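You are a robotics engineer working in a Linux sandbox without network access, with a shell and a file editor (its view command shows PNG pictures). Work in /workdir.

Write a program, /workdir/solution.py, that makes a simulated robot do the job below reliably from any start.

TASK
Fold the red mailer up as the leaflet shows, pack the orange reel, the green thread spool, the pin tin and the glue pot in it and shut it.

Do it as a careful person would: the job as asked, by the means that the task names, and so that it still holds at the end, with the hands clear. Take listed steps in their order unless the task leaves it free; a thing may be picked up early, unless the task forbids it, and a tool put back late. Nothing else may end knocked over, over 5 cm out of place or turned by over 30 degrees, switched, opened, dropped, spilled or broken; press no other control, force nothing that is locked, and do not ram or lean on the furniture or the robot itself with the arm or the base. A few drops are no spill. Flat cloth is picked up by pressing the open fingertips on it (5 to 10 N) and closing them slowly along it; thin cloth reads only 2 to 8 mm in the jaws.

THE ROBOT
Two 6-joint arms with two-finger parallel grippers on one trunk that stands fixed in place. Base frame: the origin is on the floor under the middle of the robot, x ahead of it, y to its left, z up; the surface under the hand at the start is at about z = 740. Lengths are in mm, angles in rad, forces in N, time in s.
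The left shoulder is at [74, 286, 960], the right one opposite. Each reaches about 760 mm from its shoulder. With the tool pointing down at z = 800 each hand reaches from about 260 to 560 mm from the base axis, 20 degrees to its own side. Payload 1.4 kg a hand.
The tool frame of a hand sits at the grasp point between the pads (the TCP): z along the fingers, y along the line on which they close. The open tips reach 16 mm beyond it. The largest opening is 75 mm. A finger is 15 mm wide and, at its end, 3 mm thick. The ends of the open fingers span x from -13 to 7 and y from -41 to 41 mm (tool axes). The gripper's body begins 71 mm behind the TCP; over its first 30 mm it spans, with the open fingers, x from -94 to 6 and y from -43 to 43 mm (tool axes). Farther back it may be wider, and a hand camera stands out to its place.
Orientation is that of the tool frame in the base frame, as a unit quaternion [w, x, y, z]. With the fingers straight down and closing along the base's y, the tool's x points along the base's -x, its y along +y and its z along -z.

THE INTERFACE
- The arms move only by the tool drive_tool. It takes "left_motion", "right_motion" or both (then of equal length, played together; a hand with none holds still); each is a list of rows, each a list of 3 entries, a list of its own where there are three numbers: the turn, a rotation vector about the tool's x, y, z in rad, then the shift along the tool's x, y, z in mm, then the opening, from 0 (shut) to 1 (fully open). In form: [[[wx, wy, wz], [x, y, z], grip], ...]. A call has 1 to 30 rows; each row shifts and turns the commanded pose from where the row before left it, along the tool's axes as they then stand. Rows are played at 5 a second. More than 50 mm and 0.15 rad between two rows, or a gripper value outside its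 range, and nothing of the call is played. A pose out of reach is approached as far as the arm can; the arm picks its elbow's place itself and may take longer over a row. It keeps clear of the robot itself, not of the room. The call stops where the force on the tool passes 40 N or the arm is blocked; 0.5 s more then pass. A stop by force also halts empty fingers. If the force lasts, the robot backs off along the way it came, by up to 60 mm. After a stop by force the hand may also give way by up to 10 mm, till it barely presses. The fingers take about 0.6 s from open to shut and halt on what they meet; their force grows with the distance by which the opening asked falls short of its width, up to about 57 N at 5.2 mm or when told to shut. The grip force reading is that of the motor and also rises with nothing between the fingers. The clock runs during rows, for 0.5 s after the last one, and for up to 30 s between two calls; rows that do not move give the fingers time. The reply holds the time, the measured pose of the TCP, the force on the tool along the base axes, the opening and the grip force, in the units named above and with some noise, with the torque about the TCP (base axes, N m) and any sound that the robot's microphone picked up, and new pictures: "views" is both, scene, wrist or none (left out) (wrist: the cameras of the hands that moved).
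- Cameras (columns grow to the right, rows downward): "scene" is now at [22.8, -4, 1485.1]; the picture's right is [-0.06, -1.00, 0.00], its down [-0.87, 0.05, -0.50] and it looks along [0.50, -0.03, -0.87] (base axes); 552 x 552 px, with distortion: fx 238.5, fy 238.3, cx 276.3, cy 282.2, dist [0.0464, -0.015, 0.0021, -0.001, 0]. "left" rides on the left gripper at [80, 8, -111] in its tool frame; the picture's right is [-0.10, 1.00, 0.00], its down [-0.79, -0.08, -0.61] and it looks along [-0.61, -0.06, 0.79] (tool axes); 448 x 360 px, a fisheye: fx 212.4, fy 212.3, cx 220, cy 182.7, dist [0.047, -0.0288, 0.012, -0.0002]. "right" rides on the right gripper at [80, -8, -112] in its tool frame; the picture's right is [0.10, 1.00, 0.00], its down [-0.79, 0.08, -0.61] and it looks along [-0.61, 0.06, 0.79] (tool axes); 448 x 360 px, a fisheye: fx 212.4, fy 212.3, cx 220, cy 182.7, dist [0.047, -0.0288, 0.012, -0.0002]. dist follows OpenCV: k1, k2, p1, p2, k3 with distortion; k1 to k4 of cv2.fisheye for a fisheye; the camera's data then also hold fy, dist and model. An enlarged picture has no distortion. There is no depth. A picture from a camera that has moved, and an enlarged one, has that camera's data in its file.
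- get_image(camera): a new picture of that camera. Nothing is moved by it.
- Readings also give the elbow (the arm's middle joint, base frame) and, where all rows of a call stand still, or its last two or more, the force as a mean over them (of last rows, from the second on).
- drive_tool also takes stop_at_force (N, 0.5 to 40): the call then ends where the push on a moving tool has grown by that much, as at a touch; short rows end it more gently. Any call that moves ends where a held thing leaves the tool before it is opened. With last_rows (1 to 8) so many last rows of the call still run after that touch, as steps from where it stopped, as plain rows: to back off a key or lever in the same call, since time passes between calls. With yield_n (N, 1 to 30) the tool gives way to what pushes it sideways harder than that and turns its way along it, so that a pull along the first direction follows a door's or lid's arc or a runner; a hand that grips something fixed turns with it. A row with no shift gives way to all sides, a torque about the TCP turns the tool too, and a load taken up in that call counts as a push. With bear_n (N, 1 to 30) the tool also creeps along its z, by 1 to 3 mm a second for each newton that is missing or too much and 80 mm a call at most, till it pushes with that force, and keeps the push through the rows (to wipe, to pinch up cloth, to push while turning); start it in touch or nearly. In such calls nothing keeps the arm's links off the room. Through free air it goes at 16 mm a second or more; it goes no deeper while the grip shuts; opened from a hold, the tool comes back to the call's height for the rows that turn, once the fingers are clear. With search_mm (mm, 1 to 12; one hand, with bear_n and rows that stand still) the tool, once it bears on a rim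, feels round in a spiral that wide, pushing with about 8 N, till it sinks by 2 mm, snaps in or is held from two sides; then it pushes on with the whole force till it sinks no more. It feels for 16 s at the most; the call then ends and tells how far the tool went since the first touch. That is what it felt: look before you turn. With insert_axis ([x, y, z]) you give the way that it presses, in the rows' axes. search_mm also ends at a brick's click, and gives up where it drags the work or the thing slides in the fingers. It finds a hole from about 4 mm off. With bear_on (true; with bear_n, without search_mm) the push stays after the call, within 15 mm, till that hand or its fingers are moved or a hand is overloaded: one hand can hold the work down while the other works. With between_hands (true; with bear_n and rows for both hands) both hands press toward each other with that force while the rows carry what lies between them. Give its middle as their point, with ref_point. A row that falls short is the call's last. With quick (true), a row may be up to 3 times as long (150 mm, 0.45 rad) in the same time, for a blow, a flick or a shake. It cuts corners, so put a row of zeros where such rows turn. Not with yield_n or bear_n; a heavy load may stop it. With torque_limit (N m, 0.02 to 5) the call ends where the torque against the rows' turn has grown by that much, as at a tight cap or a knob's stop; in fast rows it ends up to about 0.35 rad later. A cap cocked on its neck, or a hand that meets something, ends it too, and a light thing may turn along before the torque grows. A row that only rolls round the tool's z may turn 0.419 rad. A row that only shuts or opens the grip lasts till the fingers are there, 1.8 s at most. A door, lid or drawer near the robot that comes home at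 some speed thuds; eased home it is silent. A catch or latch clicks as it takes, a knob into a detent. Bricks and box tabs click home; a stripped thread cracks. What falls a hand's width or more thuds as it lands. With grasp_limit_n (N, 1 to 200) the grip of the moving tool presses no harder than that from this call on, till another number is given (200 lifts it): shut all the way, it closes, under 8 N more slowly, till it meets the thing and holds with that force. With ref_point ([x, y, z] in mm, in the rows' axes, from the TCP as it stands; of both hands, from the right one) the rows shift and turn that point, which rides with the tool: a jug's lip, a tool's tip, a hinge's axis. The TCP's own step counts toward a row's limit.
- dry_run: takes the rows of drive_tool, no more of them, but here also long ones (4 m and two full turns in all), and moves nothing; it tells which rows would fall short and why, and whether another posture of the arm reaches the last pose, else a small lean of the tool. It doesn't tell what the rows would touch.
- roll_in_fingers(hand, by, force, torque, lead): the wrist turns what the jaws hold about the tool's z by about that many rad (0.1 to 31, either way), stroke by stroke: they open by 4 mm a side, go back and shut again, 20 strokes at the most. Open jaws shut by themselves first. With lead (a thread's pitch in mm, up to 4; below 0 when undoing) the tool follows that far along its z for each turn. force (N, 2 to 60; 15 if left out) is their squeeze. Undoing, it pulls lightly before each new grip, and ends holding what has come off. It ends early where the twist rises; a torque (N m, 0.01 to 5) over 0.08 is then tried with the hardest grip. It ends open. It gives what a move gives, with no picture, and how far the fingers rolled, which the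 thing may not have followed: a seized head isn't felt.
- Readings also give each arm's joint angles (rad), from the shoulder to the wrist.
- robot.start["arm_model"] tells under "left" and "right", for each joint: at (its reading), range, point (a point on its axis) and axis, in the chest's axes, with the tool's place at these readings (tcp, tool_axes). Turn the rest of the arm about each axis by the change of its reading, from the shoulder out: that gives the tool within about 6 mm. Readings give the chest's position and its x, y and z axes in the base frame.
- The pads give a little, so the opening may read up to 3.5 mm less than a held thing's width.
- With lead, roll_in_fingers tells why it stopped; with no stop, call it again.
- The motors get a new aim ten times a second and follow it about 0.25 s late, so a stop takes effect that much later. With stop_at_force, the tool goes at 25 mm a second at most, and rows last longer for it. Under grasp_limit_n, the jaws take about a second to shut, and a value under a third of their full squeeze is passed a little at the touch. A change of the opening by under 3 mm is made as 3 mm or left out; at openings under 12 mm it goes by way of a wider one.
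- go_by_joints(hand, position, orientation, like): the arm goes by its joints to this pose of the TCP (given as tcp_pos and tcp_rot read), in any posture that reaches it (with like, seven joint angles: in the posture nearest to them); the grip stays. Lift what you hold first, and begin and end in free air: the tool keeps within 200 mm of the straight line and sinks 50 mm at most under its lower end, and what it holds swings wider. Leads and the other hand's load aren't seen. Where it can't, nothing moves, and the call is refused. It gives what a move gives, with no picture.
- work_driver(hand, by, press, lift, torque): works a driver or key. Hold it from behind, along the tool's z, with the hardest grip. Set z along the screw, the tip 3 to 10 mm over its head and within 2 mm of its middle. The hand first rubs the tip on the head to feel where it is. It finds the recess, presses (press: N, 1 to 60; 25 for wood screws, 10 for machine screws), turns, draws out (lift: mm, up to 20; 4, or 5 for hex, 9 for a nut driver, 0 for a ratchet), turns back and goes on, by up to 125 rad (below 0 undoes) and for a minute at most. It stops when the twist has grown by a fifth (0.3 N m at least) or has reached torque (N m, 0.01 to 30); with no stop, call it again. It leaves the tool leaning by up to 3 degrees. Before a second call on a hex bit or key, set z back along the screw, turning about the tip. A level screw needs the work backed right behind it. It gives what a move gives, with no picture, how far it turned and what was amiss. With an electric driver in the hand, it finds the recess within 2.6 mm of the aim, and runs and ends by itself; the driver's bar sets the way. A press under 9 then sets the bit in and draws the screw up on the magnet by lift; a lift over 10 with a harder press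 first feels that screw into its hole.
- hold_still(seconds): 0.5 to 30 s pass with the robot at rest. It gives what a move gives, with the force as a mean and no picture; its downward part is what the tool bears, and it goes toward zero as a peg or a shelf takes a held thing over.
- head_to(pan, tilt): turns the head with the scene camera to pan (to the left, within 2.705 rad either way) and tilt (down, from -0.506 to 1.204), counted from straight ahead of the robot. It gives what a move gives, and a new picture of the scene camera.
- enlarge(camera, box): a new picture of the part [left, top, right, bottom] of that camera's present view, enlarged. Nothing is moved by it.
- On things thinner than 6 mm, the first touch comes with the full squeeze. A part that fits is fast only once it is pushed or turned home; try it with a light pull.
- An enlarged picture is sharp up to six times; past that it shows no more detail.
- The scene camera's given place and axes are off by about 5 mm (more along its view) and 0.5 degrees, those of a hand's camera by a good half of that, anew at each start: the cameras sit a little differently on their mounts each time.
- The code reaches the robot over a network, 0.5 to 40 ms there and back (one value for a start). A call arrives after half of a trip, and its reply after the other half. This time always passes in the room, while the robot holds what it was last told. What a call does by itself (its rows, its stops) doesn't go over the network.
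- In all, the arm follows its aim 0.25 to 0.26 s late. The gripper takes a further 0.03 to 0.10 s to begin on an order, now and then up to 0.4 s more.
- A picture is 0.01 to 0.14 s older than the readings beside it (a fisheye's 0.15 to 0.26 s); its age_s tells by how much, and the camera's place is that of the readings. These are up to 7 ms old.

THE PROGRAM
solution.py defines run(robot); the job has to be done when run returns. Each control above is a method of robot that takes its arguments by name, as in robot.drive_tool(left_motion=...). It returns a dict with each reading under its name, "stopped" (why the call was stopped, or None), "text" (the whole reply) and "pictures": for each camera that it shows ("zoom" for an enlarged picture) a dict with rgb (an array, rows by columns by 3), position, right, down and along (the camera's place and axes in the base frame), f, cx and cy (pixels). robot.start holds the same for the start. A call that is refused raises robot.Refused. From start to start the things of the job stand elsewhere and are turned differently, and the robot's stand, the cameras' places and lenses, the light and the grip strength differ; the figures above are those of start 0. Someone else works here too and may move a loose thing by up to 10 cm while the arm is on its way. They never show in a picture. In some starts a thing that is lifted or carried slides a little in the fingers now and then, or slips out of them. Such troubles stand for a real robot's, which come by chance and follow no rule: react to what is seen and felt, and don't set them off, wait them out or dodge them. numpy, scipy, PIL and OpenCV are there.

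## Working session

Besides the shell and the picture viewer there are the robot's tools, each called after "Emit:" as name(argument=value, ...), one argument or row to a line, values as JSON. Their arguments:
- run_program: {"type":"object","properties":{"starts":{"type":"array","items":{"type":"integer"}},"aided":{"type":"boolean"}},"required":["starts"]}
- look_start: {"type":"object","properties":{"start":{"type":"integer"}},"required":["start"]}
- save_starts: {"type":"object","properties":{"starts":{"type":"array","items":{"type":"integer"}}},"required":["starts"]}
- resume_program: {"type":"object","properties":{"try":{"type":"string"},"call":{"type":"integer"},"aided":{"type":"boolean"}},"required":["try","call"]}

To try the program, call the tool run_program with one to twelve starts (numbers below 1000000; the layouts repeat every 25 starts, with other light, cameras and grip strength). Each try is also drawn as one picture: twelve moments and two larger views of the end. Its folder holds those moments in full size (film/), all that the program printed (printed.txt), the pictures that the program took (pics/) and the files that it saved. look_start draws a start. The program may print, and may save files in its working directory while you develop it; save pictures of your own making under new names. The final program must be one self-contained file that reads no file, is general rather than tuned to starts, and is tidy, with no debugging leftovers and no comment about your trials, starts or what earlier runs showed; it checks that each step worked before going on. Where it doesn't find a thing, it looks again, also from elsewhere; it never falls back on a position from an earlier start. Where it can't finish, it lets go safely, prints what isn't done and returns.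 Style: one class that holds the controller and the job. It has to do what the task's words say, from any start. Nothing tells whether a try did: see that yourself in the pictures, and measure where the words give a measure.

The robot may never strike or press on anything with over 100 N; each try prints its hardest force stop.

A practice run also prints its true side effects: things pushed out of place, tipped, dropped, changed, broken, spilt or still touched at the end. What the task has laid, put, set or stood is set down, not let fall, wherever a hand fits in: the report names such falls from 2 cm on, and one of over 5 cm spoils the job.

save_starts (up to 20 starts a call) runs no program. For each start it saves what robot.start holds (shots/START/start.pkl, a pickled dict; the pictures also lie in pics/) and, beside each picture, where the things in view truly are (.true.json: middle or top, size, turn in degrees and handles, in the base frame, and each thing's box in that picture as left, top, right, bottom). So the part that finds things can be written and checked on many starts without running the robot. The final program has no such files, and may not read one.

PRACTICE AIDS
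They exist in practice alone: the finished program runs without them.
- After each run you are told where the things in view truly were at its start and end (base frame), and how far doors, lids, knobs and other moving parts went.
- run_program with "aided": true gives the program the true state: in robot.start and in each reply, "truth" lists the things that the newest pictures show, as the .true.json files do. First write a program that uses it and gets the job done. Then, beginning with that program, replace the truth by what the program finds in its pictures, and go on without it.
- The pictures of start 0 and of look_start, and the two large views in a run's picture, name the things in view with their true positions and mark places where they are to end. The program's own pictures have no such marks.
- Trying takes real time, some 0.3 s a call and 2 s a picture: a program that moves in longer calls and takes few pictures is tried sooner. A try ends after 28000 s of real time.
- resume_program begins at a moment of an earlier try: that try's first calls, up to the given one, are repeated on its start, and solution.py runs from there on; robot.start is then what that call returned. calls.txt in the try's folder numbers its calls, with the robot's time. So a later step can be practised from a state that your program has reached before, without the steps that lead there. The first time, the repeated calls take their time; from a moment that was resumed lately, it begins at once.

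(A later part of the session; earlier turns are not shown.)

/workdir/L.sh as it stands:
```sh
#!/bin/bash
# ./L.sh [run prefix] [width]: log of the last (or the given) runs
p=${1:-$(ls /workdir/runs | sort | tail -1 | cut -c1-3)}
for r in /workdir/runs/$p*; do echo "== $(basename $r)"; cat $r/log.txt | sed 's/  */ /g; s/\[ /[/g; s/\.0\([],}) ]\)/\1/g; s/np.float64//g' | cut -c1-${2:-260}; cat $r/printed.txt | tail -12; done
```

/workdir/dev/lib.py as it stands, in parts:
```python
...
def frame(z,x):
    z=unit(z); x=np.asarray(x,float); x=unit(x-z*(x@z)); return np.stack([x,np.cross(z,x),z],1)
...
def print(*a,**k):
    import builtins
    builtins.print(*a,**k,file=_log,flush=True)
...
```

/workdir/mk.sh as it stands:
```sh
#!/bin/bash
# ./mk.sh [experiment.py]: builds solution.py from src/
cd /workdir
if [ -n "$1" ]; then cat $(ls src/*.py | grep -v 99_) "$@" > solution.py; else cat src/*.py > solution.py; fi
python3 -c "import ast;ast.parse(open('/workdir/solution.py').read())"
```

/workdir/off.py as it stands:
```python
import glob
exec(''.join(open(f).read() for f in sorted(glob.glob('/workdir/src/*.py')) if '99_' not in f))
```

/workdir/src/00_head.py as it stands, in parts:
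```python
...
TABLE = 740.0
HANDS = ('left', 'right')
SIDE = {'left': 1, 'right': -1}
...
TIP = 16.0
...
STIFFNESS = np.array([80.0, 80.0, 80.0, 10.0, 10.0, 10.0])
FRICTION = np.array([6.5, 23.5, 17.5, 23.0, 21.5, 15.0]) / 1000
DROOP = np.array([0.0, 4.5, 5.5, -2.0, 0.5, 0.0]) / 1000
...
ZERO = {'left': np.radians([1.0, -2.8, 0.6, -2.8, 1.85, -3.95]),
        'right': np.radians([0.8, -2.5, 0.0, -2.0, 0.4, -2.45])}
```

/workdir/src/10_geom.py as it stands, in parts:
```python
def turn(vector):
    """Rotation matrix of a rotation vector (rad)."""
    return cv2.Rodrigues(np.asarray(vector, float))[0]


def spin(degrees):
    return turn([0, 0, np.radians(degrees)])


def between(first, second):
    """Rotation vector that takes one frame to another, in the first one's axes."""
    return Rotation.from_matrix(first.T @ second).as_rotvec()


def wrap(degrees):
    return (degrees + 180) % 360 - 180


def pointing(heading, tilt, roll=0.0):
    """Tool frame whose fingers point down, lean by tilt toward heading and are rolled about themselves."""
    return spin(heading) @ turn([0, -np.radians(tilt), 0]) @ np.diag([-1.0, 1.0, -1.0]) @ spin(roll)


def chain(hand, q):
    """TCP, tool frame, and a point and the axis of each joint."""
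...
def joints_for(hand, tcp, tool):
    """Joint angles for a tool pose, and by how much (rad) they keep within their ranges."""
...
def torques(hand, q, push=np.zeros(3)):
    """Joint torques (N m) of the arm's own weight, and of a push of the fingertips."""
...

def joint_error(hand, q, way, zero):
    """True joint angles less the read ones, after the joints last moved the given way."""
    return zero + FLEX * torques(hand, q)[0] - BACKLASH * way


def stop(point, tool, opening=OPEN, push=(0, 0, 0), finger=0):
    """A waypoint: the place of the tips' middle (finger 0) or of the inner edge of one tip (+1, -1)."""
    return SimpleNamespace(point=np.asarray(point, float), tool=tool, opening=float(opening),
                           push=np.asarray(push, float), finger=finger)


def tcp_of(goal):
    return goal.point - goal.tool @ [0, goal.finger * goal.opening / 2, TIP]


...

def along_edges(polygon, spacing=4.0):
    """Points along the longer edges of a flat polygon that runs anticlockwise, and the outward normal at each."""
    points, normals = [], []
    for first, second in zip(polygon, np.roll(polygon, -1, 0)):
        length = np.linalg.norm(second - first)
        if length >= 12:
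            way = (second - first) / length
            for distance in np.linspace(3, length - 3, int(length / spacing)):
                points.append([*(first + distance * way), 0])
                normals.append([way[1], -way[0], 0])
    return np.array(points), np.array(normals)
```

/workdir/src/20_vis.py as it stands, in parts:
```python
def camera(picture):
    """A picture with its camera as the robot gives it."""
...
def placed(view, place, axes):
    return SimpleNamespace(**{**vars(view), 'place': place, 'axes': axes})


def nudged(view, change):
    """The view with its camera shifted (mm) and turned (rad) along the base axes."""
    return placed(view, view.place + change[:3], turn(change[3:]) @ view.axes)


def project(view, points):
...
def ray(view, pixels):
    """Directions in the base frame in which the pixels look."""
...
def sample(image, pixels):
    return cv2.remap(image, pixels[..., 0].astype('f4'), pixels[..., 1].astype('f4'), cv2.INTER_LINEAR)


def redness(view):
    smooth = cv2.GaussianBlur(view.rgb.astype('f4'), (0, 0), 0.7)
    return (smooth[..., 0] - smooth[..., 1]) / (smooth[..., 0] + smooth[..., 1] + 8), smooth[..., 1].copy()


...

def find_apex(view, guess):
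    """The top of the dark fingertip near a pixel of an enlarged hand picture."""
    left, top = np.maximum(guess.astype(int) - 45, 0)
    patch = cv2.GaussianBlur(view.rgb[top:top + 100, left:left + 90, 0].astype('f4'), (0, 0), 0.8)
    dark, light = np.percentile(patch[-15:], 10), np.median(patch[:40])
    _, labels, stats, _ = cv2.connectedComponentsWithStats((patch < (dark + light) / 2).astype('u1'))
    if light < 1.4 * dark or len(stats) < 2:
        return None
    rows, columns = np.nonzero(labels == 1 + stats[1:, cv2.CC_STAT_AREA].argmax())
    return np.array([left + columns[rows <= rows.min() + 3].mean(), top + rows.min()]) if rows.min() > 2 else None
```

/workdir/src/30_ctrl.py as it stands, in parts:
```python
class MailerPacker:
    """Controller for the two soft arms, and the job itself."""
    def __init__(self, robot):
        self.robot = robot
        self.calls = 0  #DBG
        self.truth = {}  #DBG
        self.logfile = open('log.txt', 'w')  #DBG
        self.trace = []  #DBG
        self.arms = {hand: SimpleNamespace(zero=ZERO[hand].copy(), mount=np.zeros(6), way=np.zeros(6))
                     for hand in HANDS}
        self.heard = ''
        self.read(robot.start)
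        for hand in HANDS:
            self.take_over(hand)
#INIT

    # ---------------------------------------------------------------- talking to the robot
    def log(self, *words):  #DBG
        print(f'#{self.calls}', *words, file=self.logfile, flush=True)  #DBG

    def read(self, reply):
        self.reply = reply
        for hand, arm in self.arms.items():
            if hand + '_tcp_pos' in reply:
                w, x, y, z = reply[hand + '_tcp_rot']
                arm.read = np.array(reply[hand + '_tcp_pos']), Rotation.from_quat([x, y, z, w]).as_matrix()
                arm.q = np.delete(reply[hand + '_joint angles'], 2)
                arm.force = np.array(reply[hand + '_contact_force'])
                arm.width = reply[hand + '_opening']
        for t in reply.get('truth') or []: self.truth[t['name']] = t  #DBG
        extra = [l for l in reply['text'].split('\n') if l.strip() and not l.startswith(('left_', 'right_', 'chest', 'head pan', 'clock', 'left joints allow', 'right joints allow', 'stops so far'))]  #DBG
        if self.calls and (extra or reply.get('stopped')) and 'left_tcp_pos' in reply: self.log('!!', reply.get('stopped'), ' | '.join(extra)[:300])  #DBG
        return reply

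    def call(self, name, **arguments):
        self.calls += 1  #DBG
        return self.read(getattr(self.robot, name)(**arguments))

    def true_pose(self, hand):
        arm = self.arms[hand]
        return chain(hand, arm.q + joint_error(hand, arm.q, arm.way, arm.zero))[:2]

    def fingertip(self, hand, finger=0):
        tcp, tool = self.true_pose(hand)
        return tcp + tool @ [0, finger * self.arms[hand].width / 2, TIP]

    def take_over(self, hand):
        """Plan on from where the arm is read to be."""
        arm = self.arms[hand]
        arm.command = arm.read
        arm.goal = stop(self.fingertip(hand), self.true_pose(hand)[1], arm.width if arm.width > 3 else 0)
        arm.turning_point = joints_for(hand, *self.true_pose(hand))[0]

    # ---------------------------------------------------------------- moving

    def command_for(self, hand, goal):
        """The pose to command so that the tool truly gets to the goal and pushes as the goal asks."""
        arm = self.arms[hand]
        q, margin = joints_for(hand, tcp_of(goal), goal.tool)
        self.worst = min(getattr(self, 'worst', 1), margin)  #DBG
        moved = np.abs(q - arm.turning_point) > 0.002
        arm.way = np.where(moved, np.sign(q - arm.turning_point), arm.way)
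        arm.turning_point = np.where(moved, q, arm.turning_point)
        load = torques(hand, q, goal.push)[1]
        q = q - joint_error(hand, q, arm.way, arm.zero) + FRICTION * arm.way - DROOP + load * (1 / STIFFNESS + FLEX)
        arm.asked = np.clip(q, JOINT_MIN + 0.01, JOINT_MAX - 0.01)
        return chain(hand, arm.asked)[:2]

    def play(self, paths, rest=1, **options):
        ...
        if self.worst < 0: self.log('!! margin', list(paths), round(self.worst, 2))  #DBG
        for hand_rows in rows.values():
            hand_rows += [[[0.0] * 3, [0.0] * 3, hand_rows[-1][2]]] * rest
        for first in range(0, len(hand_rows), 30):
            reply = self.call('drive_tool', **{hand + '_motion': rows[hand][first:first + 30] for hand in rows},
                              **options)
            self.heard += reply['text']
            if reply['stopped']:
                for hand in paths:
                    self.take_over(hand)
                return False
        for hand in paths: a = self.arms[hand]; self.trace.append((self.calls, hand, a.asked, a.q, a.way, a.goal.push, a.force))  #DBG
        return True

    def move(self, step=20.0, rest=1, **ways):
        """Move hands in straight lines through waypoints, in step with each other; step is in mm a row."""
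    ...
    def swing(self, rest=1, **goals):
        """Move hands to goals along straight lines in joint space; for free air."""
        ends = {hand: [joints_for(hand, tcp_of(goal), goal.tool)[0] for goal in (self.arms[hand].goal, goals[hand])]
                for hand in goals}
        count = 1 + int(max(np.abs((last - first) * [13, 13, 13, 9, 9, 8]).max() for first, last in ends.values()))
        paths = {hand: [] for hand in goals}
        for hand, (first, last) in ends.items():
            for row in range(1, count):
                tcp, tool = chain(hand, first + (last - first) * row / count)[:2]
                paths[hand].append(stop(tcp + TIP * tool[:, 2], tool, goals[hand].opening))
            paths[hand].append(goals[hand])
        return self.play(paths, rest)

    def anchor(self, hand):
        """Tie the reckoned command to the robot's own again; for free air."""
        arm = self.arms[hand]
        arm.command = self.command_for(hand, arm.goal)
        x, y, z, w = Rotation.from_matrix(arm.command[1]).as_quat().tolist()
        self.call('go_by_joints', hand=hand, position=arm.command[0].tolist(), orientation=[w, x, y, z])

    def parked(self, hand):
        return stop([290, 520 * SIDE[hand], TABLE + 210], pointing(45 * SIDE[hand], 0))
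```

View /workdir/pics/m1.png

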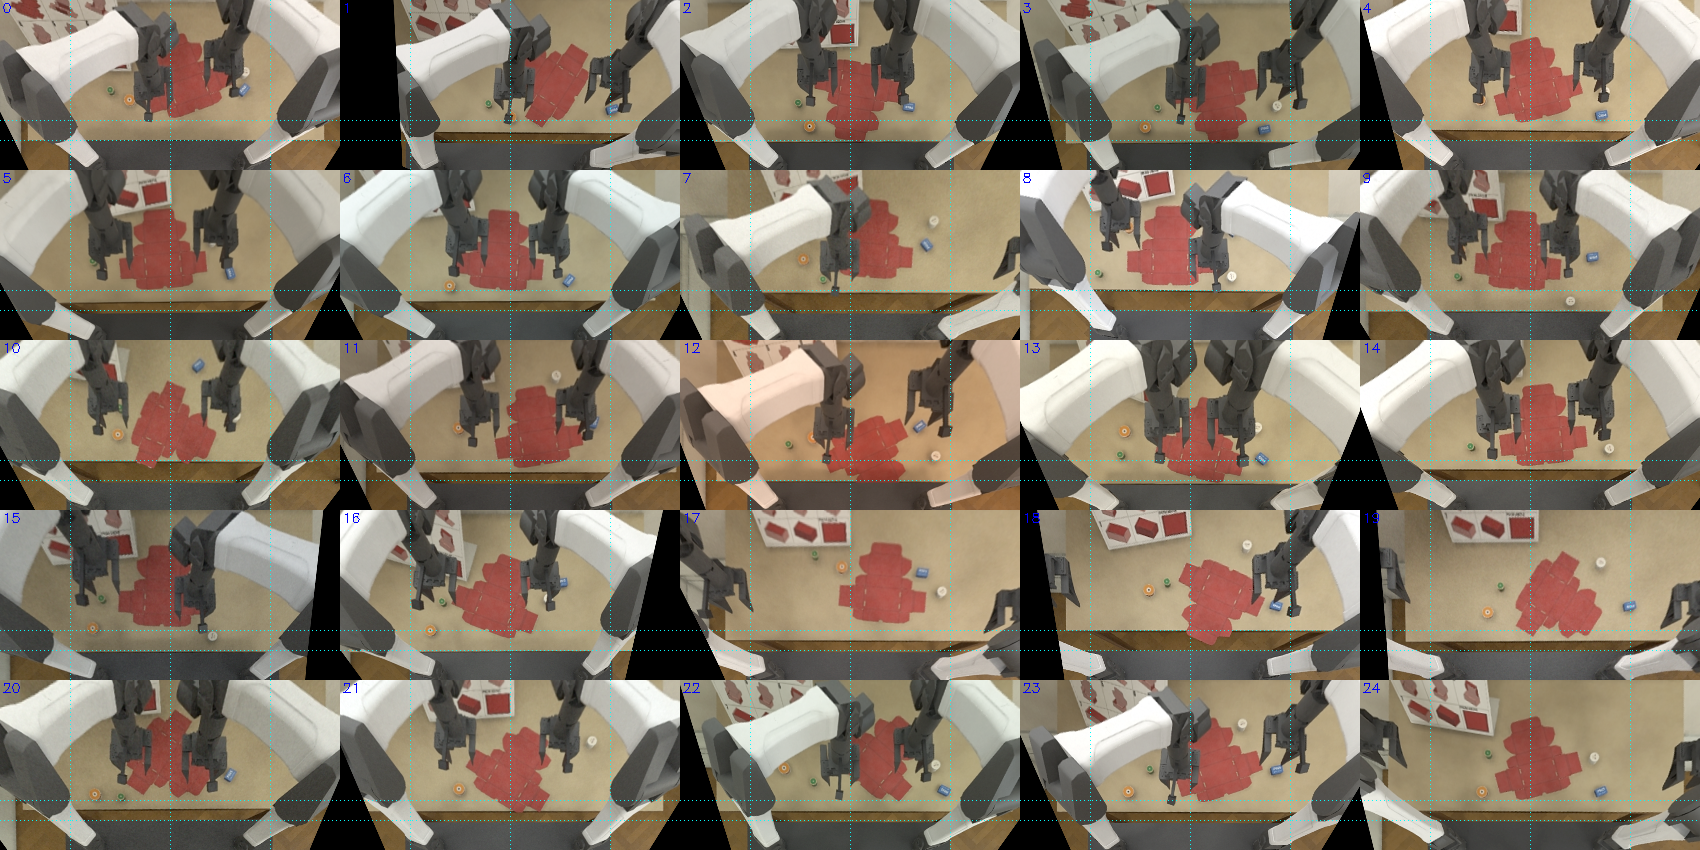

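```bash
cd /workdir; python3 - <<'E'
import re
s=open('src/00_head.py').read()
a=s.index('FRICTION ='); 
s=s[:a]+'''FRICTION = np.array([4.5, 5.0, 16.0, 21.0, 17.5, 13.5]) / 1000
LOAD_FRICTION = np.array([0.0, 2.3, 0.0, 0.0, 0.0, 0.0]) / 1000
DROOP = np.array([0.0, 3.0, 4.0, -1.0, 0.0, 0.0]) / 1000
BACKLASH = np.radians([0.16, 0.1, 0.05, 0.2, 0.2, 0.23])
FLEX = np.radians([0.0, 0.04, 0.07, 0.05, 0.0, 0.0])
# How far off each calibrated figure may be: joint zeros, the arm's seat (shift, turn), the camera's mount (shift, turn).
ARM_SPREAD = np.r_[np.radians([0.6, 0.8, 0.6, 3, 2.5, 2.5]), [3] * 3, [0.006] * 3, [4] * 3, [0.005] * 3]
NEUTRAL = np.array([0.0, 0.6, 1.5, 1.04, 1.57, 0.0])
APEX = np.array([5.0, 39.4, TIP])

'''
open('src/00_head.py','w').write(s)

s=open('src/10_geom.py').read()
a=s.index('def joint_error'); b=s.index('def stop(')
s=s[:a]+'''def arm_model(hand, figures):
    """How an arm truly differs from its readings. The readings are about right at the neutral posture."""
    seat, shoulder = turn(figures[9:12]), np.array([60.0, 300.0 * SIDE[hand], 960.0])
    neutral = seat @ (chain(hand, NEUTRAL + figures[:6] + FLEX * torques(hand, NEUTRAL)[0])[0] - shoulder)
    return SimpleNamespace(zero=figures[:6], seat=seat, mount_shift=figures[12:15], mount_turn=turn(figures[15:]),
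                           shift=chain(hand, NEUTRAL)[0] + figures[6:9] - neutral - seat @ shoulder)


def true_pose(hand, model, q, way, weight):
    """TCP and tool frame for read joint angles, after the joints last moved the given way."""
    tcp, tool = chain(hand, q + model.zero + FLEX * weight - BACKLASH * way)[:2]
    return model.seat @ tcp + model.shift, model.seat @ tool


def on_hand(view, pose, model):
    """A hand camera's view, with the camera where it truly sits in the tool frame."""
    tcp, tool = pose
    return placed(view, tool.T @ (view.place - tcp) + model.mount_shift, model.mount_turn @ tool.T @ view.axes)


'''+s[b:]
s+='''
def panel_frames(pose, folds):
    """For each panel, the turn and shift that take it from the flat blank to its place in the base frame."""
    frames = {'floor': (spin(pose[2]), np.array([pose[0], pose[1], TABLE]))}
    for name, (parent, hinge, _) in PANELS.items():
        if parent:
            fold = turn(np.radians(folds[name]) * np.sign([hinge[1], -hinge[0], 0]))
            axes, origin = frames[parent]
            pivot = np.array([*hinge, CARD / 2])
            frames[name] = axes @ fold, origin + axes @ (pivot - fold @ pivot)
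    return frames

'''
open('src/10_geom.py','w').write(s)
E
cat > src/05_box.py <<'E'
CARD = 3.0


def mirrored(half):
    return half + [(-x, y) for x, y in half[::-1] if x]


def blank_panels():
    """The panels of the flat blank, each with its parent, the foot of its hinge and its outline."""
    flap = [(76.5, 225.2), (76.5, 260), (74.1, 269), (67.5, 275.6), (58.5, 278)]
    panels = {'floor': (None, None, mirrored([(93.3, -56.5), (93.3, 56.5)])),
              'front': ('floor', (0, -56.5), mirrored([(0, -104), (7.8, -107), (11, -115), (90, -115), (90, -56.5)])),
              'back': ('floor', (0, 56.5), mirrored([(90, 56.5), (90, 115.8)])),
              'lid': ('back', (0, 115.8), mirrored([(82, 115.8), (82, 225.2)])),
              'flap': ('lid', (0, 225.2), mirrored(flap))}
    ear = [(90, 59), (140, 59), (142.5, 62.5), (142.5, 97), (118, 111.5), (90, 113)]
    wing = [(82, 116), (100, 124), (116, 140), (126, 156), (132, 167), (132, 201), (82, 219)]
    for side in (1, -1):
        for name, parent, hinge, outline in (
                ('front ear', 'front', 89.9, [(x, -y) for x, y in ear[::-1]]),
                ('back ear', 'back', 89.9, ear),
                ('wing', 'lid', 82, wing),
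                ('outer', 'floor', 93.3, [(93.3, -57.7), (152.2, -57.7), (152.2, 57.7), (93.3, 57.7)]),
                ('top', ('outer', side), 152.2, [(152.2, -54), (159, -54), (159, 54), (152.2, 54)]),
                ('inner', ('top', side), 159, [(159, -53.7), (217, -51), (217, 51), (159, 53.7)])):
            panels[name, side] = parent, (side * hinge, 0), [(side * x, y) for x, y in outline[::side]]
    return {name: (parent, hinge, np.array(outline, float)) for name, (parent, hinge, outline) in panels.items()}


PANELS = blank_panels()
FLAT = {name: 0.0 for name in PANELS if name != 'floor'}

E
python3 - <<'E'
s=open('/workdir/src/10_geom.py').read()
a=s.index('def along_edges'); b=s.index('def panel_frames')
s=s[:a]+s[b:]
open('/workdir/src/10_geom.py','w').write(s)
s=open('/workdir/src/20_vis.py').read()
a=s.index('def redness'); b=s.index('def find_apex')
s=s[:a]+'''def colours(view):
    """Warmth (log red/green), yellowness (log green/blue) and lightness of each pixel, less those of the table."""
    red, green, blue = np.log(cv2.GaussianBlur(view.rgb.astype('f4'), (0, 0), 0.7) + 2).transpose(2, 0, 1)
    tones = np.dstack([red - green, green - blue, green])
    table = (tones[..., 0] < 0.42) & (tones[..., 1] > 0.17) & (tones[..., 1] < 0.55) & (green > 3.5)
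    tones -= np.median(tones[table], 0) if table.sum() > 500 else np.array([0.13, 0.32, 4.8], 'f4')
    view.tones = tones
    view.card = tones[..., 0] - 0.5 * tones[..., 1] > 0.4
    view.bare = ~view.card & (tones[..., 1] > -0.13) & (tones[..., 2] > -0.9)
    return view


def card_outline(spacing=5.0):
    """Points along the edges of every panel, on both faces, each with a second point a little further along."""
    edges = {}
    for name, (_, _, outline) in PANELS.items():
        pairs = []
        for first, second in zip(outline, np.roll(outline, -1, 0)):
            length = np.linalg.norm(second - first)
            way = (second - first) / length
            for distance in np.linspace(3, length - 3, int(length / spacing)) if length > 12 else []:
                pairs += [[[*(first + (distance + ahead) * way), z] for ahead in (0, 1)] for z in (0, CARD)]
        edges[name] = np.array(pairs)
    return edges


EDGES = card_outline()


def edge_points(pose, folds):
    return np.vstack([EDGES[name] @ axes.T + origin for name, (axes, origin) in panel_frames(pose, folds).items()])


def corners(pose, folds, heights=(0, CARD)):
    """The corners of each panel's faces in the base frame."""
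    return [np.insert(PANELS[name][2], 2, z, 1) @ axes.T + origin
            for name, (axes, origin) in panel_frames(pose, folds).items() for z in heights]


def silhouette(view, pose, folds, scale=1.0):
    """The mailer as it would show in the view, drawn at the given scale."""
    mask = np.zeros([int(size * scale) for size in view.rgb.shape[:2]], 'u1')
    faces = corners(pose, folds)
    if view.fisheye:
        faces = [np.linspace(face, np.roll(face, -1, 0), 6, False, axis=1).reshape(-1, 3) for face in faces]
    pixels = np.round(8 * (scale * (project(view, np.vstack(faces)) + 0.5) - 0.5)).astype('i4')
    for face in np.split(pixels, np.cumsum([len(face) for face in faces])[:-1]):
        cv2.fillPoly(mask, [face], 1, shift=3)
    return mask


def rim_points(view, pose, folds):
    """Which edge points lie on the silhouette's rim; their pixels and outward normals."""
    pairs = project(view, edge_points(pose, folds))
    pixels, along = pairs[:, 0], pairs[:, 1] - pairs[:, 0]
    normals = along[:, ::-1] * [1, -1] / (np.linalg.norm(along, axis=1, keepdims=True) + 1e-9)
    mask = silhouette(view, pose, folds).astype('f4')
    cover = sample(mask, pixels[:, None] + np.array([[-6], [-2.5], [2.5], [6]]) * normals[:, None])
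    behind, ahead = cover[:, :2].mean(1), cover[:, 2:].mean(1)
    normals *= np.sign(behind - ahead)[:, None]
    twin = np.arange(len(pixels)) ^ 1
    chosen = (np.abs(behind - ahead) > 0.95) & (((pixels - pixels[twin]) * normals).sum(1) >= 0)
    return chosen, pixels[chosen], normals[chosen]


def find_edges(view, pixels, normals, reach):
    """Where card turns to bare table along these normals, and along which of them it does."""
    steps = np.arange(-reach - 4, reach + 4.01, 0.5)
    lines = pixels[:, None] + steps[None, :, None] * normals[:, None]
    card, bare = sample(view.card.astype('f4'), lines), sample(view.bare.astype('f4'), lines)
    light = sample(np.exp(view.tones[..., 2]), lines)
    rise = np.maximum(light[:, 5:-3] - light[:, 3:-5], 0)
    score = rise * (card[:, :-8] > 0.5) * (bare[:, 8:] > 0.5) * np.exp(-0.5 * (steps[4:-4] / reach) ** 2)
    weight = rise ** 2 * (np.abs(np.arange(rise.shape[1]) - score.argmax(1)[:, None]) <= 3) + 1e-9
    return pixels + (weight @ steps[4:-4] / weight.sum(1))[:, None] * normals, score.max(1) > 0


def fit_rim(scene_of, spread, reaches):
    """Changes, each about its spread at most, that lay the mailer's rim on the picture's.

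    scene_of(changes) gives the view, the pose and the folds. Also tells how many rim points fit, and their share.
    """
    change = np.zeros(len(spread))
    for reach in reaches:
        view, pose, folds = scene_of(change)
        chosen, pixels, normals = rim_points(view, pose, folds)
        if len(pixels) == 0:
            return change, 0, 0.0
        edges, found = find_edges(view, pixels, normals, reach)

        def misfit(trial):
            view, pose, folds = scene_of(trial)
            offsets = (project(view, edge_points(pose, folds)[chosen, 0]) - edges) * normals
            return np.r_[offsets[found].sum(1), trial / spread]

        result = least_squares(misfit, change, loss='soft_l1', f_scale=max(0.5, reach / 8), x_scale=spread,
                               max_nfev=8)
        change = result.x
    close = (np.abs(result.fun[:-len(spread)]) < 1.5).sum()
    return change, close, close / max(found.sum(), 1)


'''+s[b:]
open('/workdir/src/20_vis.py','w').write(s)

s=open('/workdir/src/30_ctrl.py').read()
s=s.replace("SimpleNamespace(zero=ZERO[hand].copy(), mount=np.zeros(6), way=np.zeros(6))","SimpleNamespace(model=arm_model(hand, np.zeros(18)), way=np.zeros(6))")
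s=s.replace("        return chain(hand, arm.q + joint_error(hand, arm.q, arm.way, arm.zero))[:2]","        return true_pose(hand, arm.model, arm.q, arm.way, torques(hand, arm.q)[0])")
s=s.replace('''        arm.command = arm.read
        arm.goal = stop(self.fingertip(hand), self.true_pose(hand)[1], arm.width if arm.width > 3 else 0)
        arm.turning_point = joints_for(hand, *self.true_pose(hand))[0]
''','''        arm.goal = stop(self.fingertip(hand), self.true_pose(hand)[1], arm.width if arm.width > 3 else 0)
        arm.turning_point = self.posture(hand, arm.goal)[0]
''')
s=s.replace('''        for hand in HANDS:
            self.take_over(hand)
#INIT
''','''        for hand, arm in self.arms.items():
            arm.command = arm.read
            self.take_over(hand)
        self.pose = None
        self.folds = dict(FLAT)
        self.head_error = np.zeros(6)
        self.head = None
''')
s=s.replace('''                for hand in paths:
                    self.take_over(hand)
''','''                for hand in paths:
                    self.arms[hand].command = self.arms[hand].read
                    self.take_over(hand)
''')
s=s.replace('''    def command_for(''','''    def posture(self, hand, goal):
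        """True joint angles at a goal, and by how much they keep within their ranges."""
        model = self.arms[hand].model
        return joints_for(hand, model.seat.T @ (tcp_of(goal) - model.shift), model.seat.T @ goal.tool)

    def command_for(''')
s=s.replace("q, margin = joints_for(hand, tcp_of(goal), goal.tool)","q, margin = self.posture(hand, goal)")
s=s.replace('''        load = torques(hand, q, goal.push)[1]
        q = q - joint_error(hand, q, arm.way, arm.zero) + FRICTION * arm.way - DROOP + load * (1 / STIFFNESS + FLEX)
''','''        weight, load = torques(hand, q, goal.push)
        lag = (BACKLASH + FRICTION + LOAD_FRICTION * np.abs(weight - load)) * arm.way
        q = q - arm.model.zero - DROOP + lag + load / STIFFNESS - FLEX * (weight - load)
''')
s=s.replace('''        ends = {hand: [joints_for(hand, tcp_of(goal), goal.tool)[0] for goal in (self.arms[hand].goal, goals[hand])]
                for hand in goals}''','''        ends = {hand: [self.posture(hand, goal)[0] for goal in (self.arms[hand].goal, goals[hand])] for hand in goals}''')
s=s.replace('''        for hand, (first, last) in ends.items():
            for row in range(1, count):
                tcp, tool = chain(hand, first + (last - first) * row / count)[:2]
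                paths[hand].append(stop(tcp + TIP * tool[:, 2], tool, goals[hand].opening))
''','''        for hand, (first, last) in ends.items():
            model = self.arms[hand].model
            for row in range(1, count):
                tcp, tool = chain(hand, first + (last - first) * row / count)[:2]
                paths[hand].append(stop(model.seat @ (tcp + TIP * tool[:, 2]) + model.shift, model.seat @ tool,
                                        goals[hand].opening))
''')
open('/workdir/src/30_ctrl.py','w').write(s)
E
cat > src/40_see.py <<'E'

    # ---------------------------------------------------------------- seeing

    def at(self, point):
        """A point of the box frame in the base frame."""
        return spin(self.pose[2]) @ point + [self.pose[0], self.pose[1], TABLE]

    def overview(self):
        self.head = camera(self.call('get_image', camera='scene')['pictures']['scene'])
        return colours(nudged(self.head, self.head_error))

    def close_up(self, points, margin=20):
        """An enlarged picture from the head that takes in these points."""
        pixels = project(nudged(self.head, self.head_error), points)
        half = min(np.ptp(pixels, axis=0).max() / 2 + margin, 270)
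        middle = np.clip((pixels.min(0) + pixels.max(0)) / 2, half, len(self.head.rgb) - half)
        box = [int(value) for value in (*(middle - half), *(middle + half))]
        picture = self.call('enlarge', camera='scene', box=box)['pictures']['zoom']
        return colours(nudged(camera(picture), self.head_error))

    def find_blank(self):
        """Find the flat blank anywhere on the table."""
        view = self.overview()
        grid = np.stack(np.meshgrid(np.arange(60, 900, 4.0), np.arange(-700, 700, 4.0), [TABLE + CARD]), -1)[:, :, 0]
        card = (sample(view.card.astype('f4'), project(view, grid)) > 0.5).astype('u1')
        _, labels, stats, _ = cv2.connectedComponentsWithStats(card)
        if stats[1:, cv2.CC_STAT_AREA].max(initial=0) < 3000:
            return False
        middle = grid[labels == 1 + stats[1:, cv2.CC_STAT_AREA].argmax()].mean(0)
        poses = [np.r_[(middle - spin(yaw) @ [0, 57, 0])[:2], yaw] for yaw in range(-180, 180, 3)]
        self.pose = max(poses, key=lambda pose: (silhouette(view, pose, FLAT) * (view.card - 0.5)).sum())
        return self.survey()

    def survey(self, *loose, view=None):
        """Look where the mailer is now and how far the named panels are folded. Tells whether that fits well."""
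        view = view or self.close_up(np.vstack(corners(self.pose, self.folds)), 30)
        evidence = cv2.resize(view.card.astype('f4') - view.bare, None, fx=0.25, fy=0.25, interpolation=cv2.INTER_AREA)

        def state(change):
            folds = {**self.folds, **{name: self.folds[name] + part for name, part in zip(loose, change[3:])}}
            return self.pose + change[:3], folds

        def overlap(change):
            return (silhouette(view, *state(change), 0.25) * evidence).sum() - 0.02 * np.abs(change).sum()

        rough = np.zeros(3 + len(loose))
        for size in (1.0, 1.0, 0.4, 0.4, 0.15):
            for index in range(len(rough)):
                steps = np.arange(-5, 6) * size * (10, 10, 5, 18)[min(index, 3)]
                rough = max((rough + step * np.eye(len(rough))[index] for step in steps), key=overlap)
        spread = np.array([10, 10, 5] + [8] * len(loose), float)
        fine, count, share = fit_rim(lambda change: (view, *state(rough + change)), spread, (10, 6, 4, 3))
        self.pose, self.folds = state(rough + fine)
        self.pose[2] = wrap(self.pose[2])
        self.view = view
        self.log('survey', self.pose, {k: round(float(self.folds[k])) for k in loose}, count, round(share, 2), self.told(loose))  #DBG
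        return count > 60 and share > 0.7

    def told(self, names=()):  #DBG
        m = self.truth.get('red mailer')  #DBG
        return '' if not m else f"| true {m['centre'][:2]} {m['yaw']} t{m['tilt']} " + ' '.join(f"{''.join(w[0] + ('' if w[0] not in 'fl' else w[1]) for w in t['name'].split()[2:])}={t['now']:.0f}" for t in self.reply.get('truth') or [] if 'now' in t and abs(t['now']) > 1.5)  #DBG

    # ---------------------------------------------------------------- calibrating

    def viewpoint(self, hand, place, heading, tilt):
        """A goal at this place and lean, rolled so that the hand's camera sees the blank."""
        def merit(goal):
            sight = self.at([0, 50, 0]) - goal.point - goal.tool @ [80, 0, -127]
            return goal.tool @ [-0.45, 0, 0.89] @ sight / np.linalg.norm(sight) - 9 * (self.posture(hand, goal)[1] < 0.2)

        return max((stop(place, pointing(heading, tilt, roll)) for roll in range(-180, 180, 10)), key=merit)

    def hand_view(self, hand, picture=None):
        """A picture from a hand, with its camera where it truly is."""
        arm = self.arms[hand]
        view = on_hand(camera(picture or self.call('get_image', camera=hand)['pictures'][hand]), arm.read, arm.model)
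        tcp, tool = self.true_pose(hand)
        return colours(placed(view, tcp + tool @ view.place, tool @ view.axes))

    def sight_fingertips(self, hand):
        """The rays along which the hand's camera sees its open fingertips, in the tool frame as it is given."""
        picture = self.call('enlarge', camera=hand, box=[140, 110, 300, 240])['pictures']['zoom']
        view = on_hand(camera(picture), self.arms[hand].read, arm_model(hand, np.zeros(18)))
        apexes = [find_apex(view, project(view, APEX * [1, finger, 1])) for finger in (1, -1)]
        if all(apex is not None for apex in apexes):
            return view.place, ray(view, apexes) / np.linalg.norm(ray(view, apexes), axis=1, keepdims=True)

    def sight_blank(self, hand):
        """Where the hand's camera is, going by the blank in its picture."""
        arm = self.arms[hand]
        picture = self.call('get_image', camera=hand)['pictures'][hand]
        view = self.hand_view(hand, picture)
        change, count, share = fit_rim(lambda trial: (nudged(view, trial), self.pose, FLAT),
                                       np.array([15, 15, 15, 0.1, 0.1, 0.1]), (36, 26, 16, 10, 6, 4, 3))
        self.log('sight', hand, change[:3], np.degrees(change[3:]), count, round(share, 2))  #DBG
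        if count > 80 and share > 0.85:
            seen = nudged(view, change)
            return SimpleNamespace(q=arm.q, way=arm.way, weight=torques(hand, arm.q)[0], read=arm.read,
                                   given=camera(picture), place=seen.place, axes=seen.axes)

    def fit_arms(self, sights, tips):
        """Fit both arms, their cameras' mounts and the blank's pose to what the hands have seen."""
        spread = np.r_[ARM_SPREAD, ARM_SPREAD, 8, 8, 0.7]
        pivot = self.at([0, 0, 0])

        def misfit(figures):
            parts, blank = [figures / spread], spin(figures[38])
            for hand, own in zip(HANDS, np.split(figures[:36], 2)):
                model = arm_model(hand, own)
                for place, rays in tips[hand]:
                    offsets = APEX * [[1, 1, 1], [1, -1, 1]] - place - model.mount_shift
                    parts.append(np.cross(offsets, rays @ model.mount_turn.T).ravel() / 0.25)
                for sight in sights[hand]:
                    tcp, tool = true_pose(hand, model, sight.q, sight.way, sight.weight)
                    mount = on_hand(sight.given, sight.read, model)
                    seen_tool = blank @ sight.axes @ mount.axes.T
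                    seen_tcp = pivot + blank @ (sight.place - pivot) + [*figures[36:38], 0] - seen_tool @ mount.place
                    parts += [seen_tcp - tcp, 200 * between(tool, seen_tool)]
            return np.concatenate(parts)

        result = least_squares(misfit, np.zeros(39), loss='soft_l1', f_scale=2, x_scale=spread, max_nfev=12)
        for hand, own in zip(HANDS, np.split(result.x[:36], 2)):
            self.arms[hand].model = arm_model(hand, own)
            self.take_over(hand)
        self.figures = result.x  #DBG
        return result.x[36:], np.sqrt(np.mean(result.fun[39:] ** 2))

    def calibrate(self):
        """Learn the errors of both arms and of all cameras from pictures of the flat blank."""
        sights, tips = {hand: [] for hand in HANDS}, {hand: [] for hand in HANDS}
        for hand in HANDS:
            side = SIDE[hand]
            for index, (x, y, z, heading, tilt) in enumerate(VIEWPOINTS):
                place = [x, side * y + 0.5 * self.pose[1], TABLE + z]
                self.swing(rest=2, **{hand: self.viewpoint(hand, place, side * heading, tilt)})
                sights[hand] += filter(None, [self.sight_blank(hand)])
                if len(tips[hand]) < 2:
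                    tips[hand] += filter(None, [self.sight_fingertips(hand)])
                if index in (0, 2) and sights[hand]:
                    self.fit_arms(sights, tips)
            self.swing(**{hand: self.parked(hand)})
        if min(map(len, sights.values())) < 5 or not all(tips.values()):
            return False
        before = self.pose
        if not self.survey() or np.abs(self.pose - before).max() > 1.5:
            return False
        correction, error = self.fit_arms(sights, tips)
        self.pose = before + correction
        change = fit_rim(lambda trial: (nudged(self.view, trial), self.pose, FLAT),
                         np.array([8, 8, 8, 0.01, 0.01, 0.01]), (20, 10, 6, 4, 3))[0]
        self.head_error = self.head_error + change
        for k in (0, 18): self.log('arm', np.degrees(self.figures[k:k + 6]), self.figures[k + 6:k + 9], np.degrees(self.figures[k + 9:k + 12]), self.figures[k + 12:k + 15])  #DBG
        self.log('calibrated', self.pose, 'error', round(error, 2), 'head', change[:3], np.degrees(change[3:]))  #DBG
        return error < 2
E
cat >> src/05_box.py <<'E'
# Places (x, y toward the hand's side, height) and leans (heading toward that side, tilt) to calibrate from.
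VIEWPOINTS = [(360, 200, 150, 0, 0), (400, 240, 90, -90, 18), (330, 150, 100, -40, 30), (440, 130, 90, 0, 22),
              (300, 70, 110, -90, 5), (390, 110, 80, -90, 38), (290, 240, 90, 20, 12), (380, 60, 130, -50, 15)]

E
cat > ex/c2.py <<'E'

def run(robot):
    j=MailerPacker(robot)
    j.call('head_to',pan=0,tilt=1.0)
    j.swing(**{h:j.parked(h) for h in HANDS})
    for h in HANDS: j.anchor(h)
    j.log(j.find_blank()); j.log(j.calibrate()); j.survey()
    # touch check, then press and turn
    h='right' if j.pose[1]<0 else 'left'; s=SIDE[h]
    p=j.at([0,0,CARD]); R=pointing(-35*s,0) 
    j.swing(**{h:stop(p+[0,0,100],R)}); j.move(**{h:stop(p+[0,0,15],R)},step=12); out=[]
    for F in (0,2,5,10):
        j.move(**{h:stop(p+[0,0,0 if F else 4],R,push=(0,0,-F))},step=4,rest=2); out.append((F,j.fingertip(h)-p,j.arms[h].force[2]))
    j.log(*out)
    j.move(**{h:stop(p+[-30,0,0],spin(50*s)@R,push=(0,0,-10))},step=8)
    j.log(j.fingertip(h)-p,j.arms[h].force)
    j.move(**{h:[stop(p+[-30,0,10],spin(50*s)@R),stop(p+[-30,0,150],spin(50*s)@R)]}); j.swing(**{h:j.parked(h)})
    j.pose=j.pose+[-30,0,50*s]; j.log('expect',j.pose); j.survey()
E
./mk.sh ex/c2.py
cat > /tmp/a.py <<'E'
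exec(open('off.py').read())
import time
m=np.zeros((600,600),'u1')
for f in corners([0,0,0],FLAT,(0,)): cv2.fillPoly(m,[(f[:,:2]+300).astype('i4')],1)
print(np.array(np.nonzero(m)).mean(1)-300,m.sum()/16)
D=pickle.load(open('runs/014_start0/log.pkl','rb'))
v=colours(camera(D['z'])); t=time.time()
print(fit_rim(lambda c:(v,np.array([451,-97,-70.])+c,FLAT),np.array([10,10,5.]),(10,6,4,3)),time.time()-t)
for x in D['log'][14:22]:
  if x['pic']:
    v=colours(camera(x['pic'])); t=time.time()
    print(fit_rim(lambda c:(nudged(v,c),np.array([451,-97,-70.]),FLAT),np.array([15,15,15,.1,.1,.1]),(36,26,16,10,6,4,3)),time.time()-t)
E
python3 /tmp/a.py
```

```text
[56.1 -0.1] 7129.9375
(array([ 3.4,  3.7, -0. ]), np.int64(207), np.float64(0.7840909090909091)) 0.05151176452636719
(array([-0.4,  2.2,  0.5, -0. ,  0. ,  0. ]), np.int64(198), np.float64(0.9949748743718593)) 0.14530229568481445
(array([ 2.5,  3.6,  2.8, -0. ,  0. ,  0.1]), np.int64(197), np.float64(0.9949494949494949)) 0.15102553367614746
(array([ 3.7,  3.6,  3.9, -0. ,  0. ,  0.1]), np.int64(198), np.float64(0.99)) 0.16109490394592285
```

```bash
cd /workdir; python3 - <<'E'
s=open('src/40_see.py').read()
s=s.replace('''(view.card - 0.5)).sum())
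        return self.survey()
''','''(view.card - 0.5)).sum())
        self.survey()
        return self.align_head()

    def align_head(self):
        """Correct the head camera so that its last picture shows the flat blank where it is known to lie."""
        change, count, share = fit_rim(lambda trial: (nudged(self.view, trial), self.pose, FLAT),
                                       np.array([8, 8, 8, 0.01, 0.01, 0.01]), (20, 10, 6, 4, 3))
        self.head_error = self.head_error + change
        self.log('head', self.head_error[:3], np.degrees(self.head_error[3:]), count, round(share, 2))  #DBG
        return count > 120 and share > 0.85
''')
a=s.index("        change = fit_rim(lambda trial: (nudged(self.view, trial), self.pose, FLAT),\n                         np.array([8, 8, 8, 0.01, 0.01, 0.01]), (20, 10, 6, 4, 3))[0]")
b=s.index("        for k in (0, 18)")
s=s[:a]+s[b:]
s=s.replace(", 'head', change[:3], np.degrees(change[3:]))  #DBG\n        return error < 2",")  #DBG\n        return self.align_head() and error < 2")
s=s.replace("        self.log('sight', hand,","        if share < 0.95 or count < 120: self.log('sight', hand,")
open('src/40_see.py','w').write(s)
E
./mk.sh ex/c2.py
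```

```text
(no output)
```

Emit:
run_program(
  starts=[0,20],
  aided=true,
)

```text
start 0: the program ran to its end; ended at 93 s after 56 calls; force stops 0; side effects: none; picture: runs/015_start0/film.png
truly, at the start (base frame, mm): red mailer middle [451.0, -97.0, 741.0], turned -70.0 degrees; orange reel middle [391.0, 200.0, 748.0], turned 45.0 degrees; red mailer inside top [455.0, -96.0, 743.0], turned -70.0 degrees; green thread spool middle [435.0, 292.0, 753.0], turned -106.0 degrees; pin tin middle [441.0, -368.0, 748.0], turned -40.0 degrees; glue pot middle [523.0, -369.0, 753.0], turned 74.0 degrees; red mailer front wall middle [370.0, -126.0, 741.0], turned to 0.0 degrees (shut 90.0, open 0.0); red mailer right front ear middle [410.0, -234.0, 741.0], turned to -0.0 degrees (shut 90.0, open 0.0); red mailer left front ear middle [332.0, -18.0, 741.0], turned to -0.0 degrees (shut 90.0, open 0.0); red mailer left inner wall middle [387.0, 80.0, 741.0], turned to 0.0 degrees (shut 90.0, open 0.0); red mailer left wall top middle [398.0, 50.0, 741.0], turned to 0.0 degrees (shut 90.0, open 0.0); red mailer right outer wall middle [493.0, -213.0, 741.0], turned to -0.0 degrees (shut 90.0, open 0.0); red mailer left outer wall middle [409.0, 19.0, 741.0], turned to -0.0 degrees (shut 90.0, open 0.0); red mailer right wall top middle [504.0, -243.0, 741.0], turned to 0.0 degrees (shut 90.0, open 0.0); red mailer right inner wall middle [515.0, -274.0, 741.0], turned to 0.0 degrees (shut 90.0, open 0.0); red mailer back wall middle [532.0, -68.0, 741.0], turned to -0.0 degrees (shut 90.0, open 0.0)
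truly, at the end (base frame, mm): red mailer middle [438.0, -98.0, 742.0], turned -71.0 degrees; orange reel middle [391.0, 200.0, 748.0], turned 45.0 degrees; red mailer inside top [442.0, -97.0, 743.0], turned -71.0 degrees; green thread spool middle [435.0, 292.0, 753.0], turned -106.0 degrees; pin tin middle [441.0, -368.0, 748.0], turned -40.0 degrees; glue pot middle [523.0, -369.0, 753.0], turned 74.0 degrees; red mailer right front ear middle [395.0, -234.0, 742.0], turned to 0.0 degrees (shut 90.0, open 0.0); red mailer right inner wall middle [499.0, -276.0, 742.0], turned to -0.0 degrees (shut 90.0, open 0.0); leaflet middle [637.0, 404.0, 873.0], turned -89.0 degrees; red mailer right wall top middle [489.0, -245.0, 742.0], turned to -0.0 degrees (shut 90.0, open 0.0); red mailer right outer wall middle [478.0, -214.0, 742.0], turned to 0.0 degrees (shut 90.0, open 0.0)
truly, parts that move: red mailer front wall turns from 90 (shut) to 0 (open) degrees: 0 at the start, 0 to 0.1 on the way, 0.1 at the end; red mailer right front ear turns from 90 (shut) to 0 (open) degrees: -0 at the start, -0 to -0 on the way, 0 at the end; red mailer left front ear turns from 90 (shut) to 0 (open) degrees: -0 at the start, -0 to -0 on the way, 0 at the end; red mailer left inner wall turns from 90 (shut) to 0 (open) degrees: 0 at the start, 0 to 0 on the way, 0 at the end; red mailer left wall top turns from 90 (shut) to 0 (open) degrees: 0 at the start, 0 to 0 on the way, -0 at the end; red mailer right outer wall turns from 90 (shut) to 0 (open) degrees: -0 at the start, -0 to -0 on the way, 0 at the end; red mailer left outer wall turns from 90 (shut) to 0 (open) degrees: -0 at the start, -0 to 0.1 on the way, 0 at the end; red mailer right wall top turns from 90 (shut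) to 0 (open) degrees: 0 at the start, 0 to 0 on the way, -0 at the end

start 20: the program ran to its end; ended at 94 s after 56 calls; force stops 0; side effects: none; picture: runs/015_start20/film.png
truly, at the start (base frame, mm): red mailer middle [521.0, 46.0, 741.0], turned 146.0 degrees; orange reel middle [313.0, 358.0, 748.0], turned 40.0 degrees; red mailer inside top [519.0, 42.0, 743.0], turned 146.0 degrees; green thread spool middle [298.0, 229.0, 753.0], turned -120.0 degrees; pin tin middle [404.0, -301.0, 748.0], turned -32.0 degrees; glue pot middle [549.0, -244.0, 753.0], turned 87.0 degrees; red mailer right inner wall middle [366.0, 151.0, 741.0], turned to 0.0 degrees (shut 90.0, open 0.0); red mailer right wall top middle [392.0, 133.0, 741.0], turned to 0.0 degrees (shut 90.0, open 0.0); red mailer right outer wall middle [419.0, 115.0, 741.0], turned to -0.0 degrees (shut 90.0, open 0.0); red mailer right back ear middle [379.0, 40.0, 741.0], turned to 0.0 degrees (shut 90.0, open 0.0); red mailer right lid wing middle [339.0, -38.0, 741.0], turned to 0.0 degrees (shut 90.0, open 0.0); red mailer right front ear middle [474.0, 180.0, 741.0], turned to -0.0 degrees (shut 90.0, open 0.0); red mailer tuck flap middle [380.0, -162.0, 741.0], turned to -0.0 degrees (shut 90.0, open 0.0); red mailer back wall middle [473.0, -26.0, 741.0], turned to -0.0 degrees (shut 90.0, open 0.0); red mailer lid middle [425.0, -95.0, 741.0], turned to -0.0 degrees (shut 90.0, open 0.0); red mailer front wall middle [569.0, 117.0, 741.0], turned to 0.0 degrees (shut 90.0, open 0.0)
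truly, at the end (base frame, mm): red mailer middle [517.0, 46.0, 742.0], turned 146.0 degrees; orange reel middle [313.0, 358.0, 748.0], turned 40.0 degrees; red mailer inside top [515.0, 43.0, 743.0], turned 146.0 degrees; green thread spool middle [298.0, 229.0, 753.0], turned -120.0 degrees; pin tin middle [404.0, -301.0, 748.0], turned -32.0 degrees; glue pot middle [549.0, -244.0, 753.0], turned 87.0 degrees; red mailer tuck flap middle [378.0, -163.0, 741.0], turned to -0.0 degrees (shut 90.0, open 0.0); red mailer right inner wall middle [361.0, 150.0, 742.0], turned to -0.0 degrees (shut 90.0, open 0.0); red mailer right front ear middle [469.0, 180.0, 742.0], turned to 0.0 degrees (shut 90.0, open 0.0)
truly, parts that move: red mailer right inner wall turns from 90 (shut) to 0 (open) degrees: 0 at the start, 0 to 0 on the way, -0 at the end; red mailer right wall top turns from 90 (shut) to 0 (open) degrees: 0 at the start, 0 to 0 on the way, -0 at the end; red mailer right outer wall turns from 90 (shut) to 0 (open) degrees: -0 at the start, -0 to -0 on the way, 0 at the end; red mailer right back ear turns from 90 (shut) to 0 (open) degrees: 0 at the start, 0 to 0 on the way, 0 at the end; red mailer right lid wing turns from 90 (shut) to 0 (open) degrees: 0 at the start, 0 to 0 on the way, 0 at the end; red mailer right front ear turns from 90 (shut) to 0 (open) degrees: -0 at the start, -0 to -0 on the way, 0 at the end; red mailer tuck flap turns from 90 (shut) to 0 (open) degrees: -0 at the start, -0 to -0 on the way, -0 at the end; red mailer back wall turns from 90 (shut) to 0 (open) degrees: -0 at the start, -0 to -0 on the way, -0 at the end
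```

```bash
cd /workdir; ./L.sh
```

```text
== 015_start0
#6 survey [454.2 -93.5 -70. ] {} 165 0.61 | true [451, -97] -70 t0 
#6 head [-4.7 2.7 9.5] [-0.1 0. 0. ] 268 1.0
#6 True
#8 sight left [-9.4 6.2 -5.8] [-2.6 0.1 3.7] 101 1.0
#11 sight left [3.4 6.3 -0.9] [-0.3 0.2 0.5] 148 0.94
#22 sight left [1.1 4.7 -1.1] [-0.4 0.2 0.3] 52 0.95
#41 sight right [5.6 3.3 -3.4] [0.3 -0.5 0.3] 60 1.0
#45 survey [454.2 -93.5 -70. ] {} 267 1 | true [451, -97] -70 t0 
#45 arm [-0.5 -0.3 -0.4 -0. -2.8 2.6] [0.7 2.4 -0.1] [0.4 -0.3 0.2] [-0. -1.9 0.8]
#45 arm [0. -0.2 -0.3 -4.6 1.3 -1. ] [-0.3 -1.8 0.6] [-0.1 -0.1 0. ] [2.1 3.7 -0.9]
#45 calibrated [451.1 -97.3 -70.3] error 0.82
#45 head [-7.3 1.5 9.8] [-0.1 0. -0.3] 268 1.0
#45 True
#46 survey [451.1 -97.3 -70.3] {} 268 1 | true [451, -97] -70 t0 
#52 (0, array([-3. , 5.1, 2.2]), (2)) (2, array([-3.7, 4.7, 0.1]), (7.7)) (5, array([-3.6, 4.7, 0.5]), (9.9)) (10, array([-3.6, 4.7, 0.1]), (13.3))
#53 [6.7 6. 2. ] [10.7 3.5 7.8]
#55 expect [421.1 -97.3 -120.3]
#56 survey [438.4 -98.4 -71.2] {} 269 1 | true [438, -98] -71 t0 
== 015_start20
#6 survey [535.6 54.3 146.4] {} 98 0.36 | true [521, 46] 146 t0 
#6 head [16.2 5.7 -2.5] [-0.4 0.9 0.1] 272 0.99
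#6 True
#8 sight left [15.7 14.1 12.2] [2.6 -0.9 -1.6] 80 1.0
#11 sight left [13.8 16.3 12.5] [2.9 -0.1 -0.7] 93 0.99
#22 sight left [5.1 7.4 3. ] [0.4 -0.3 0.2] 46 0.87
#27 sight right [18.7 6.8 -1.8] [-1.7 3.9 -2. ] 90 1.0
#41 sight right [23.2 17.1 -103.6] [14.1 -9.2 0.7] 23 1.0
#45 survey [535.7 54.3 146.4] {} 272 1 | true [521, 46] 146 t0 
#45 arm [0.3 -0.7 0. 1.7 2.6 -1.3] [-0.5 2.4 2.3] [0.3 -0.2 -0.1] [6.2 5.2 -7.8]
#45 arm [0.1 -0.5 0.2 5.2 -0.4 2.5] [2. -1.2 0.5] [0. -0.2 0. ] [-2.4 5.7 6. ]
#45 calibrated [523.7 46.1 146. ] error 0.5
#45 head [4.2 1.9 -2.3] [-0.5 0.9 -0.3] 272 1.0
#45 True
#46 survey [523.7 46.1 146. ] {} 272 1 | true [521, 46] 146 t0 
#46 !! margin ['left'] -0.83
#47 !! margin ['left'] -0.79
#48 !! margin ['left'] -0.57
#49 !! margin ['left'] -0.56
#50 !! margin ['left'] -0.56
#51 !! margin ['left'] -0.56
#52 (0, array([-23.5, 7.4, -4.2]), (3.3)) (2, array([-8.7, -1.2, 12.3]), (9.2)) (5, array([-17.6, 4. , 0.6]), (11.3)) (10, array([-17.9, 4.2, -0.9]), (14))
#52 !! margin ['left'] -0.53
#53 [-8.9 6.8 -5. ] [11.9 -3.6 7.6]
#53 !! margin ['left'] -0.48
#54 !! margin ['left'] -0.09
#55 expect [493.7 46.1 196. ]
#56 survey [519.5 46.1 146.5] {} 273 1 | true [517, 46] 146 t0 
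```

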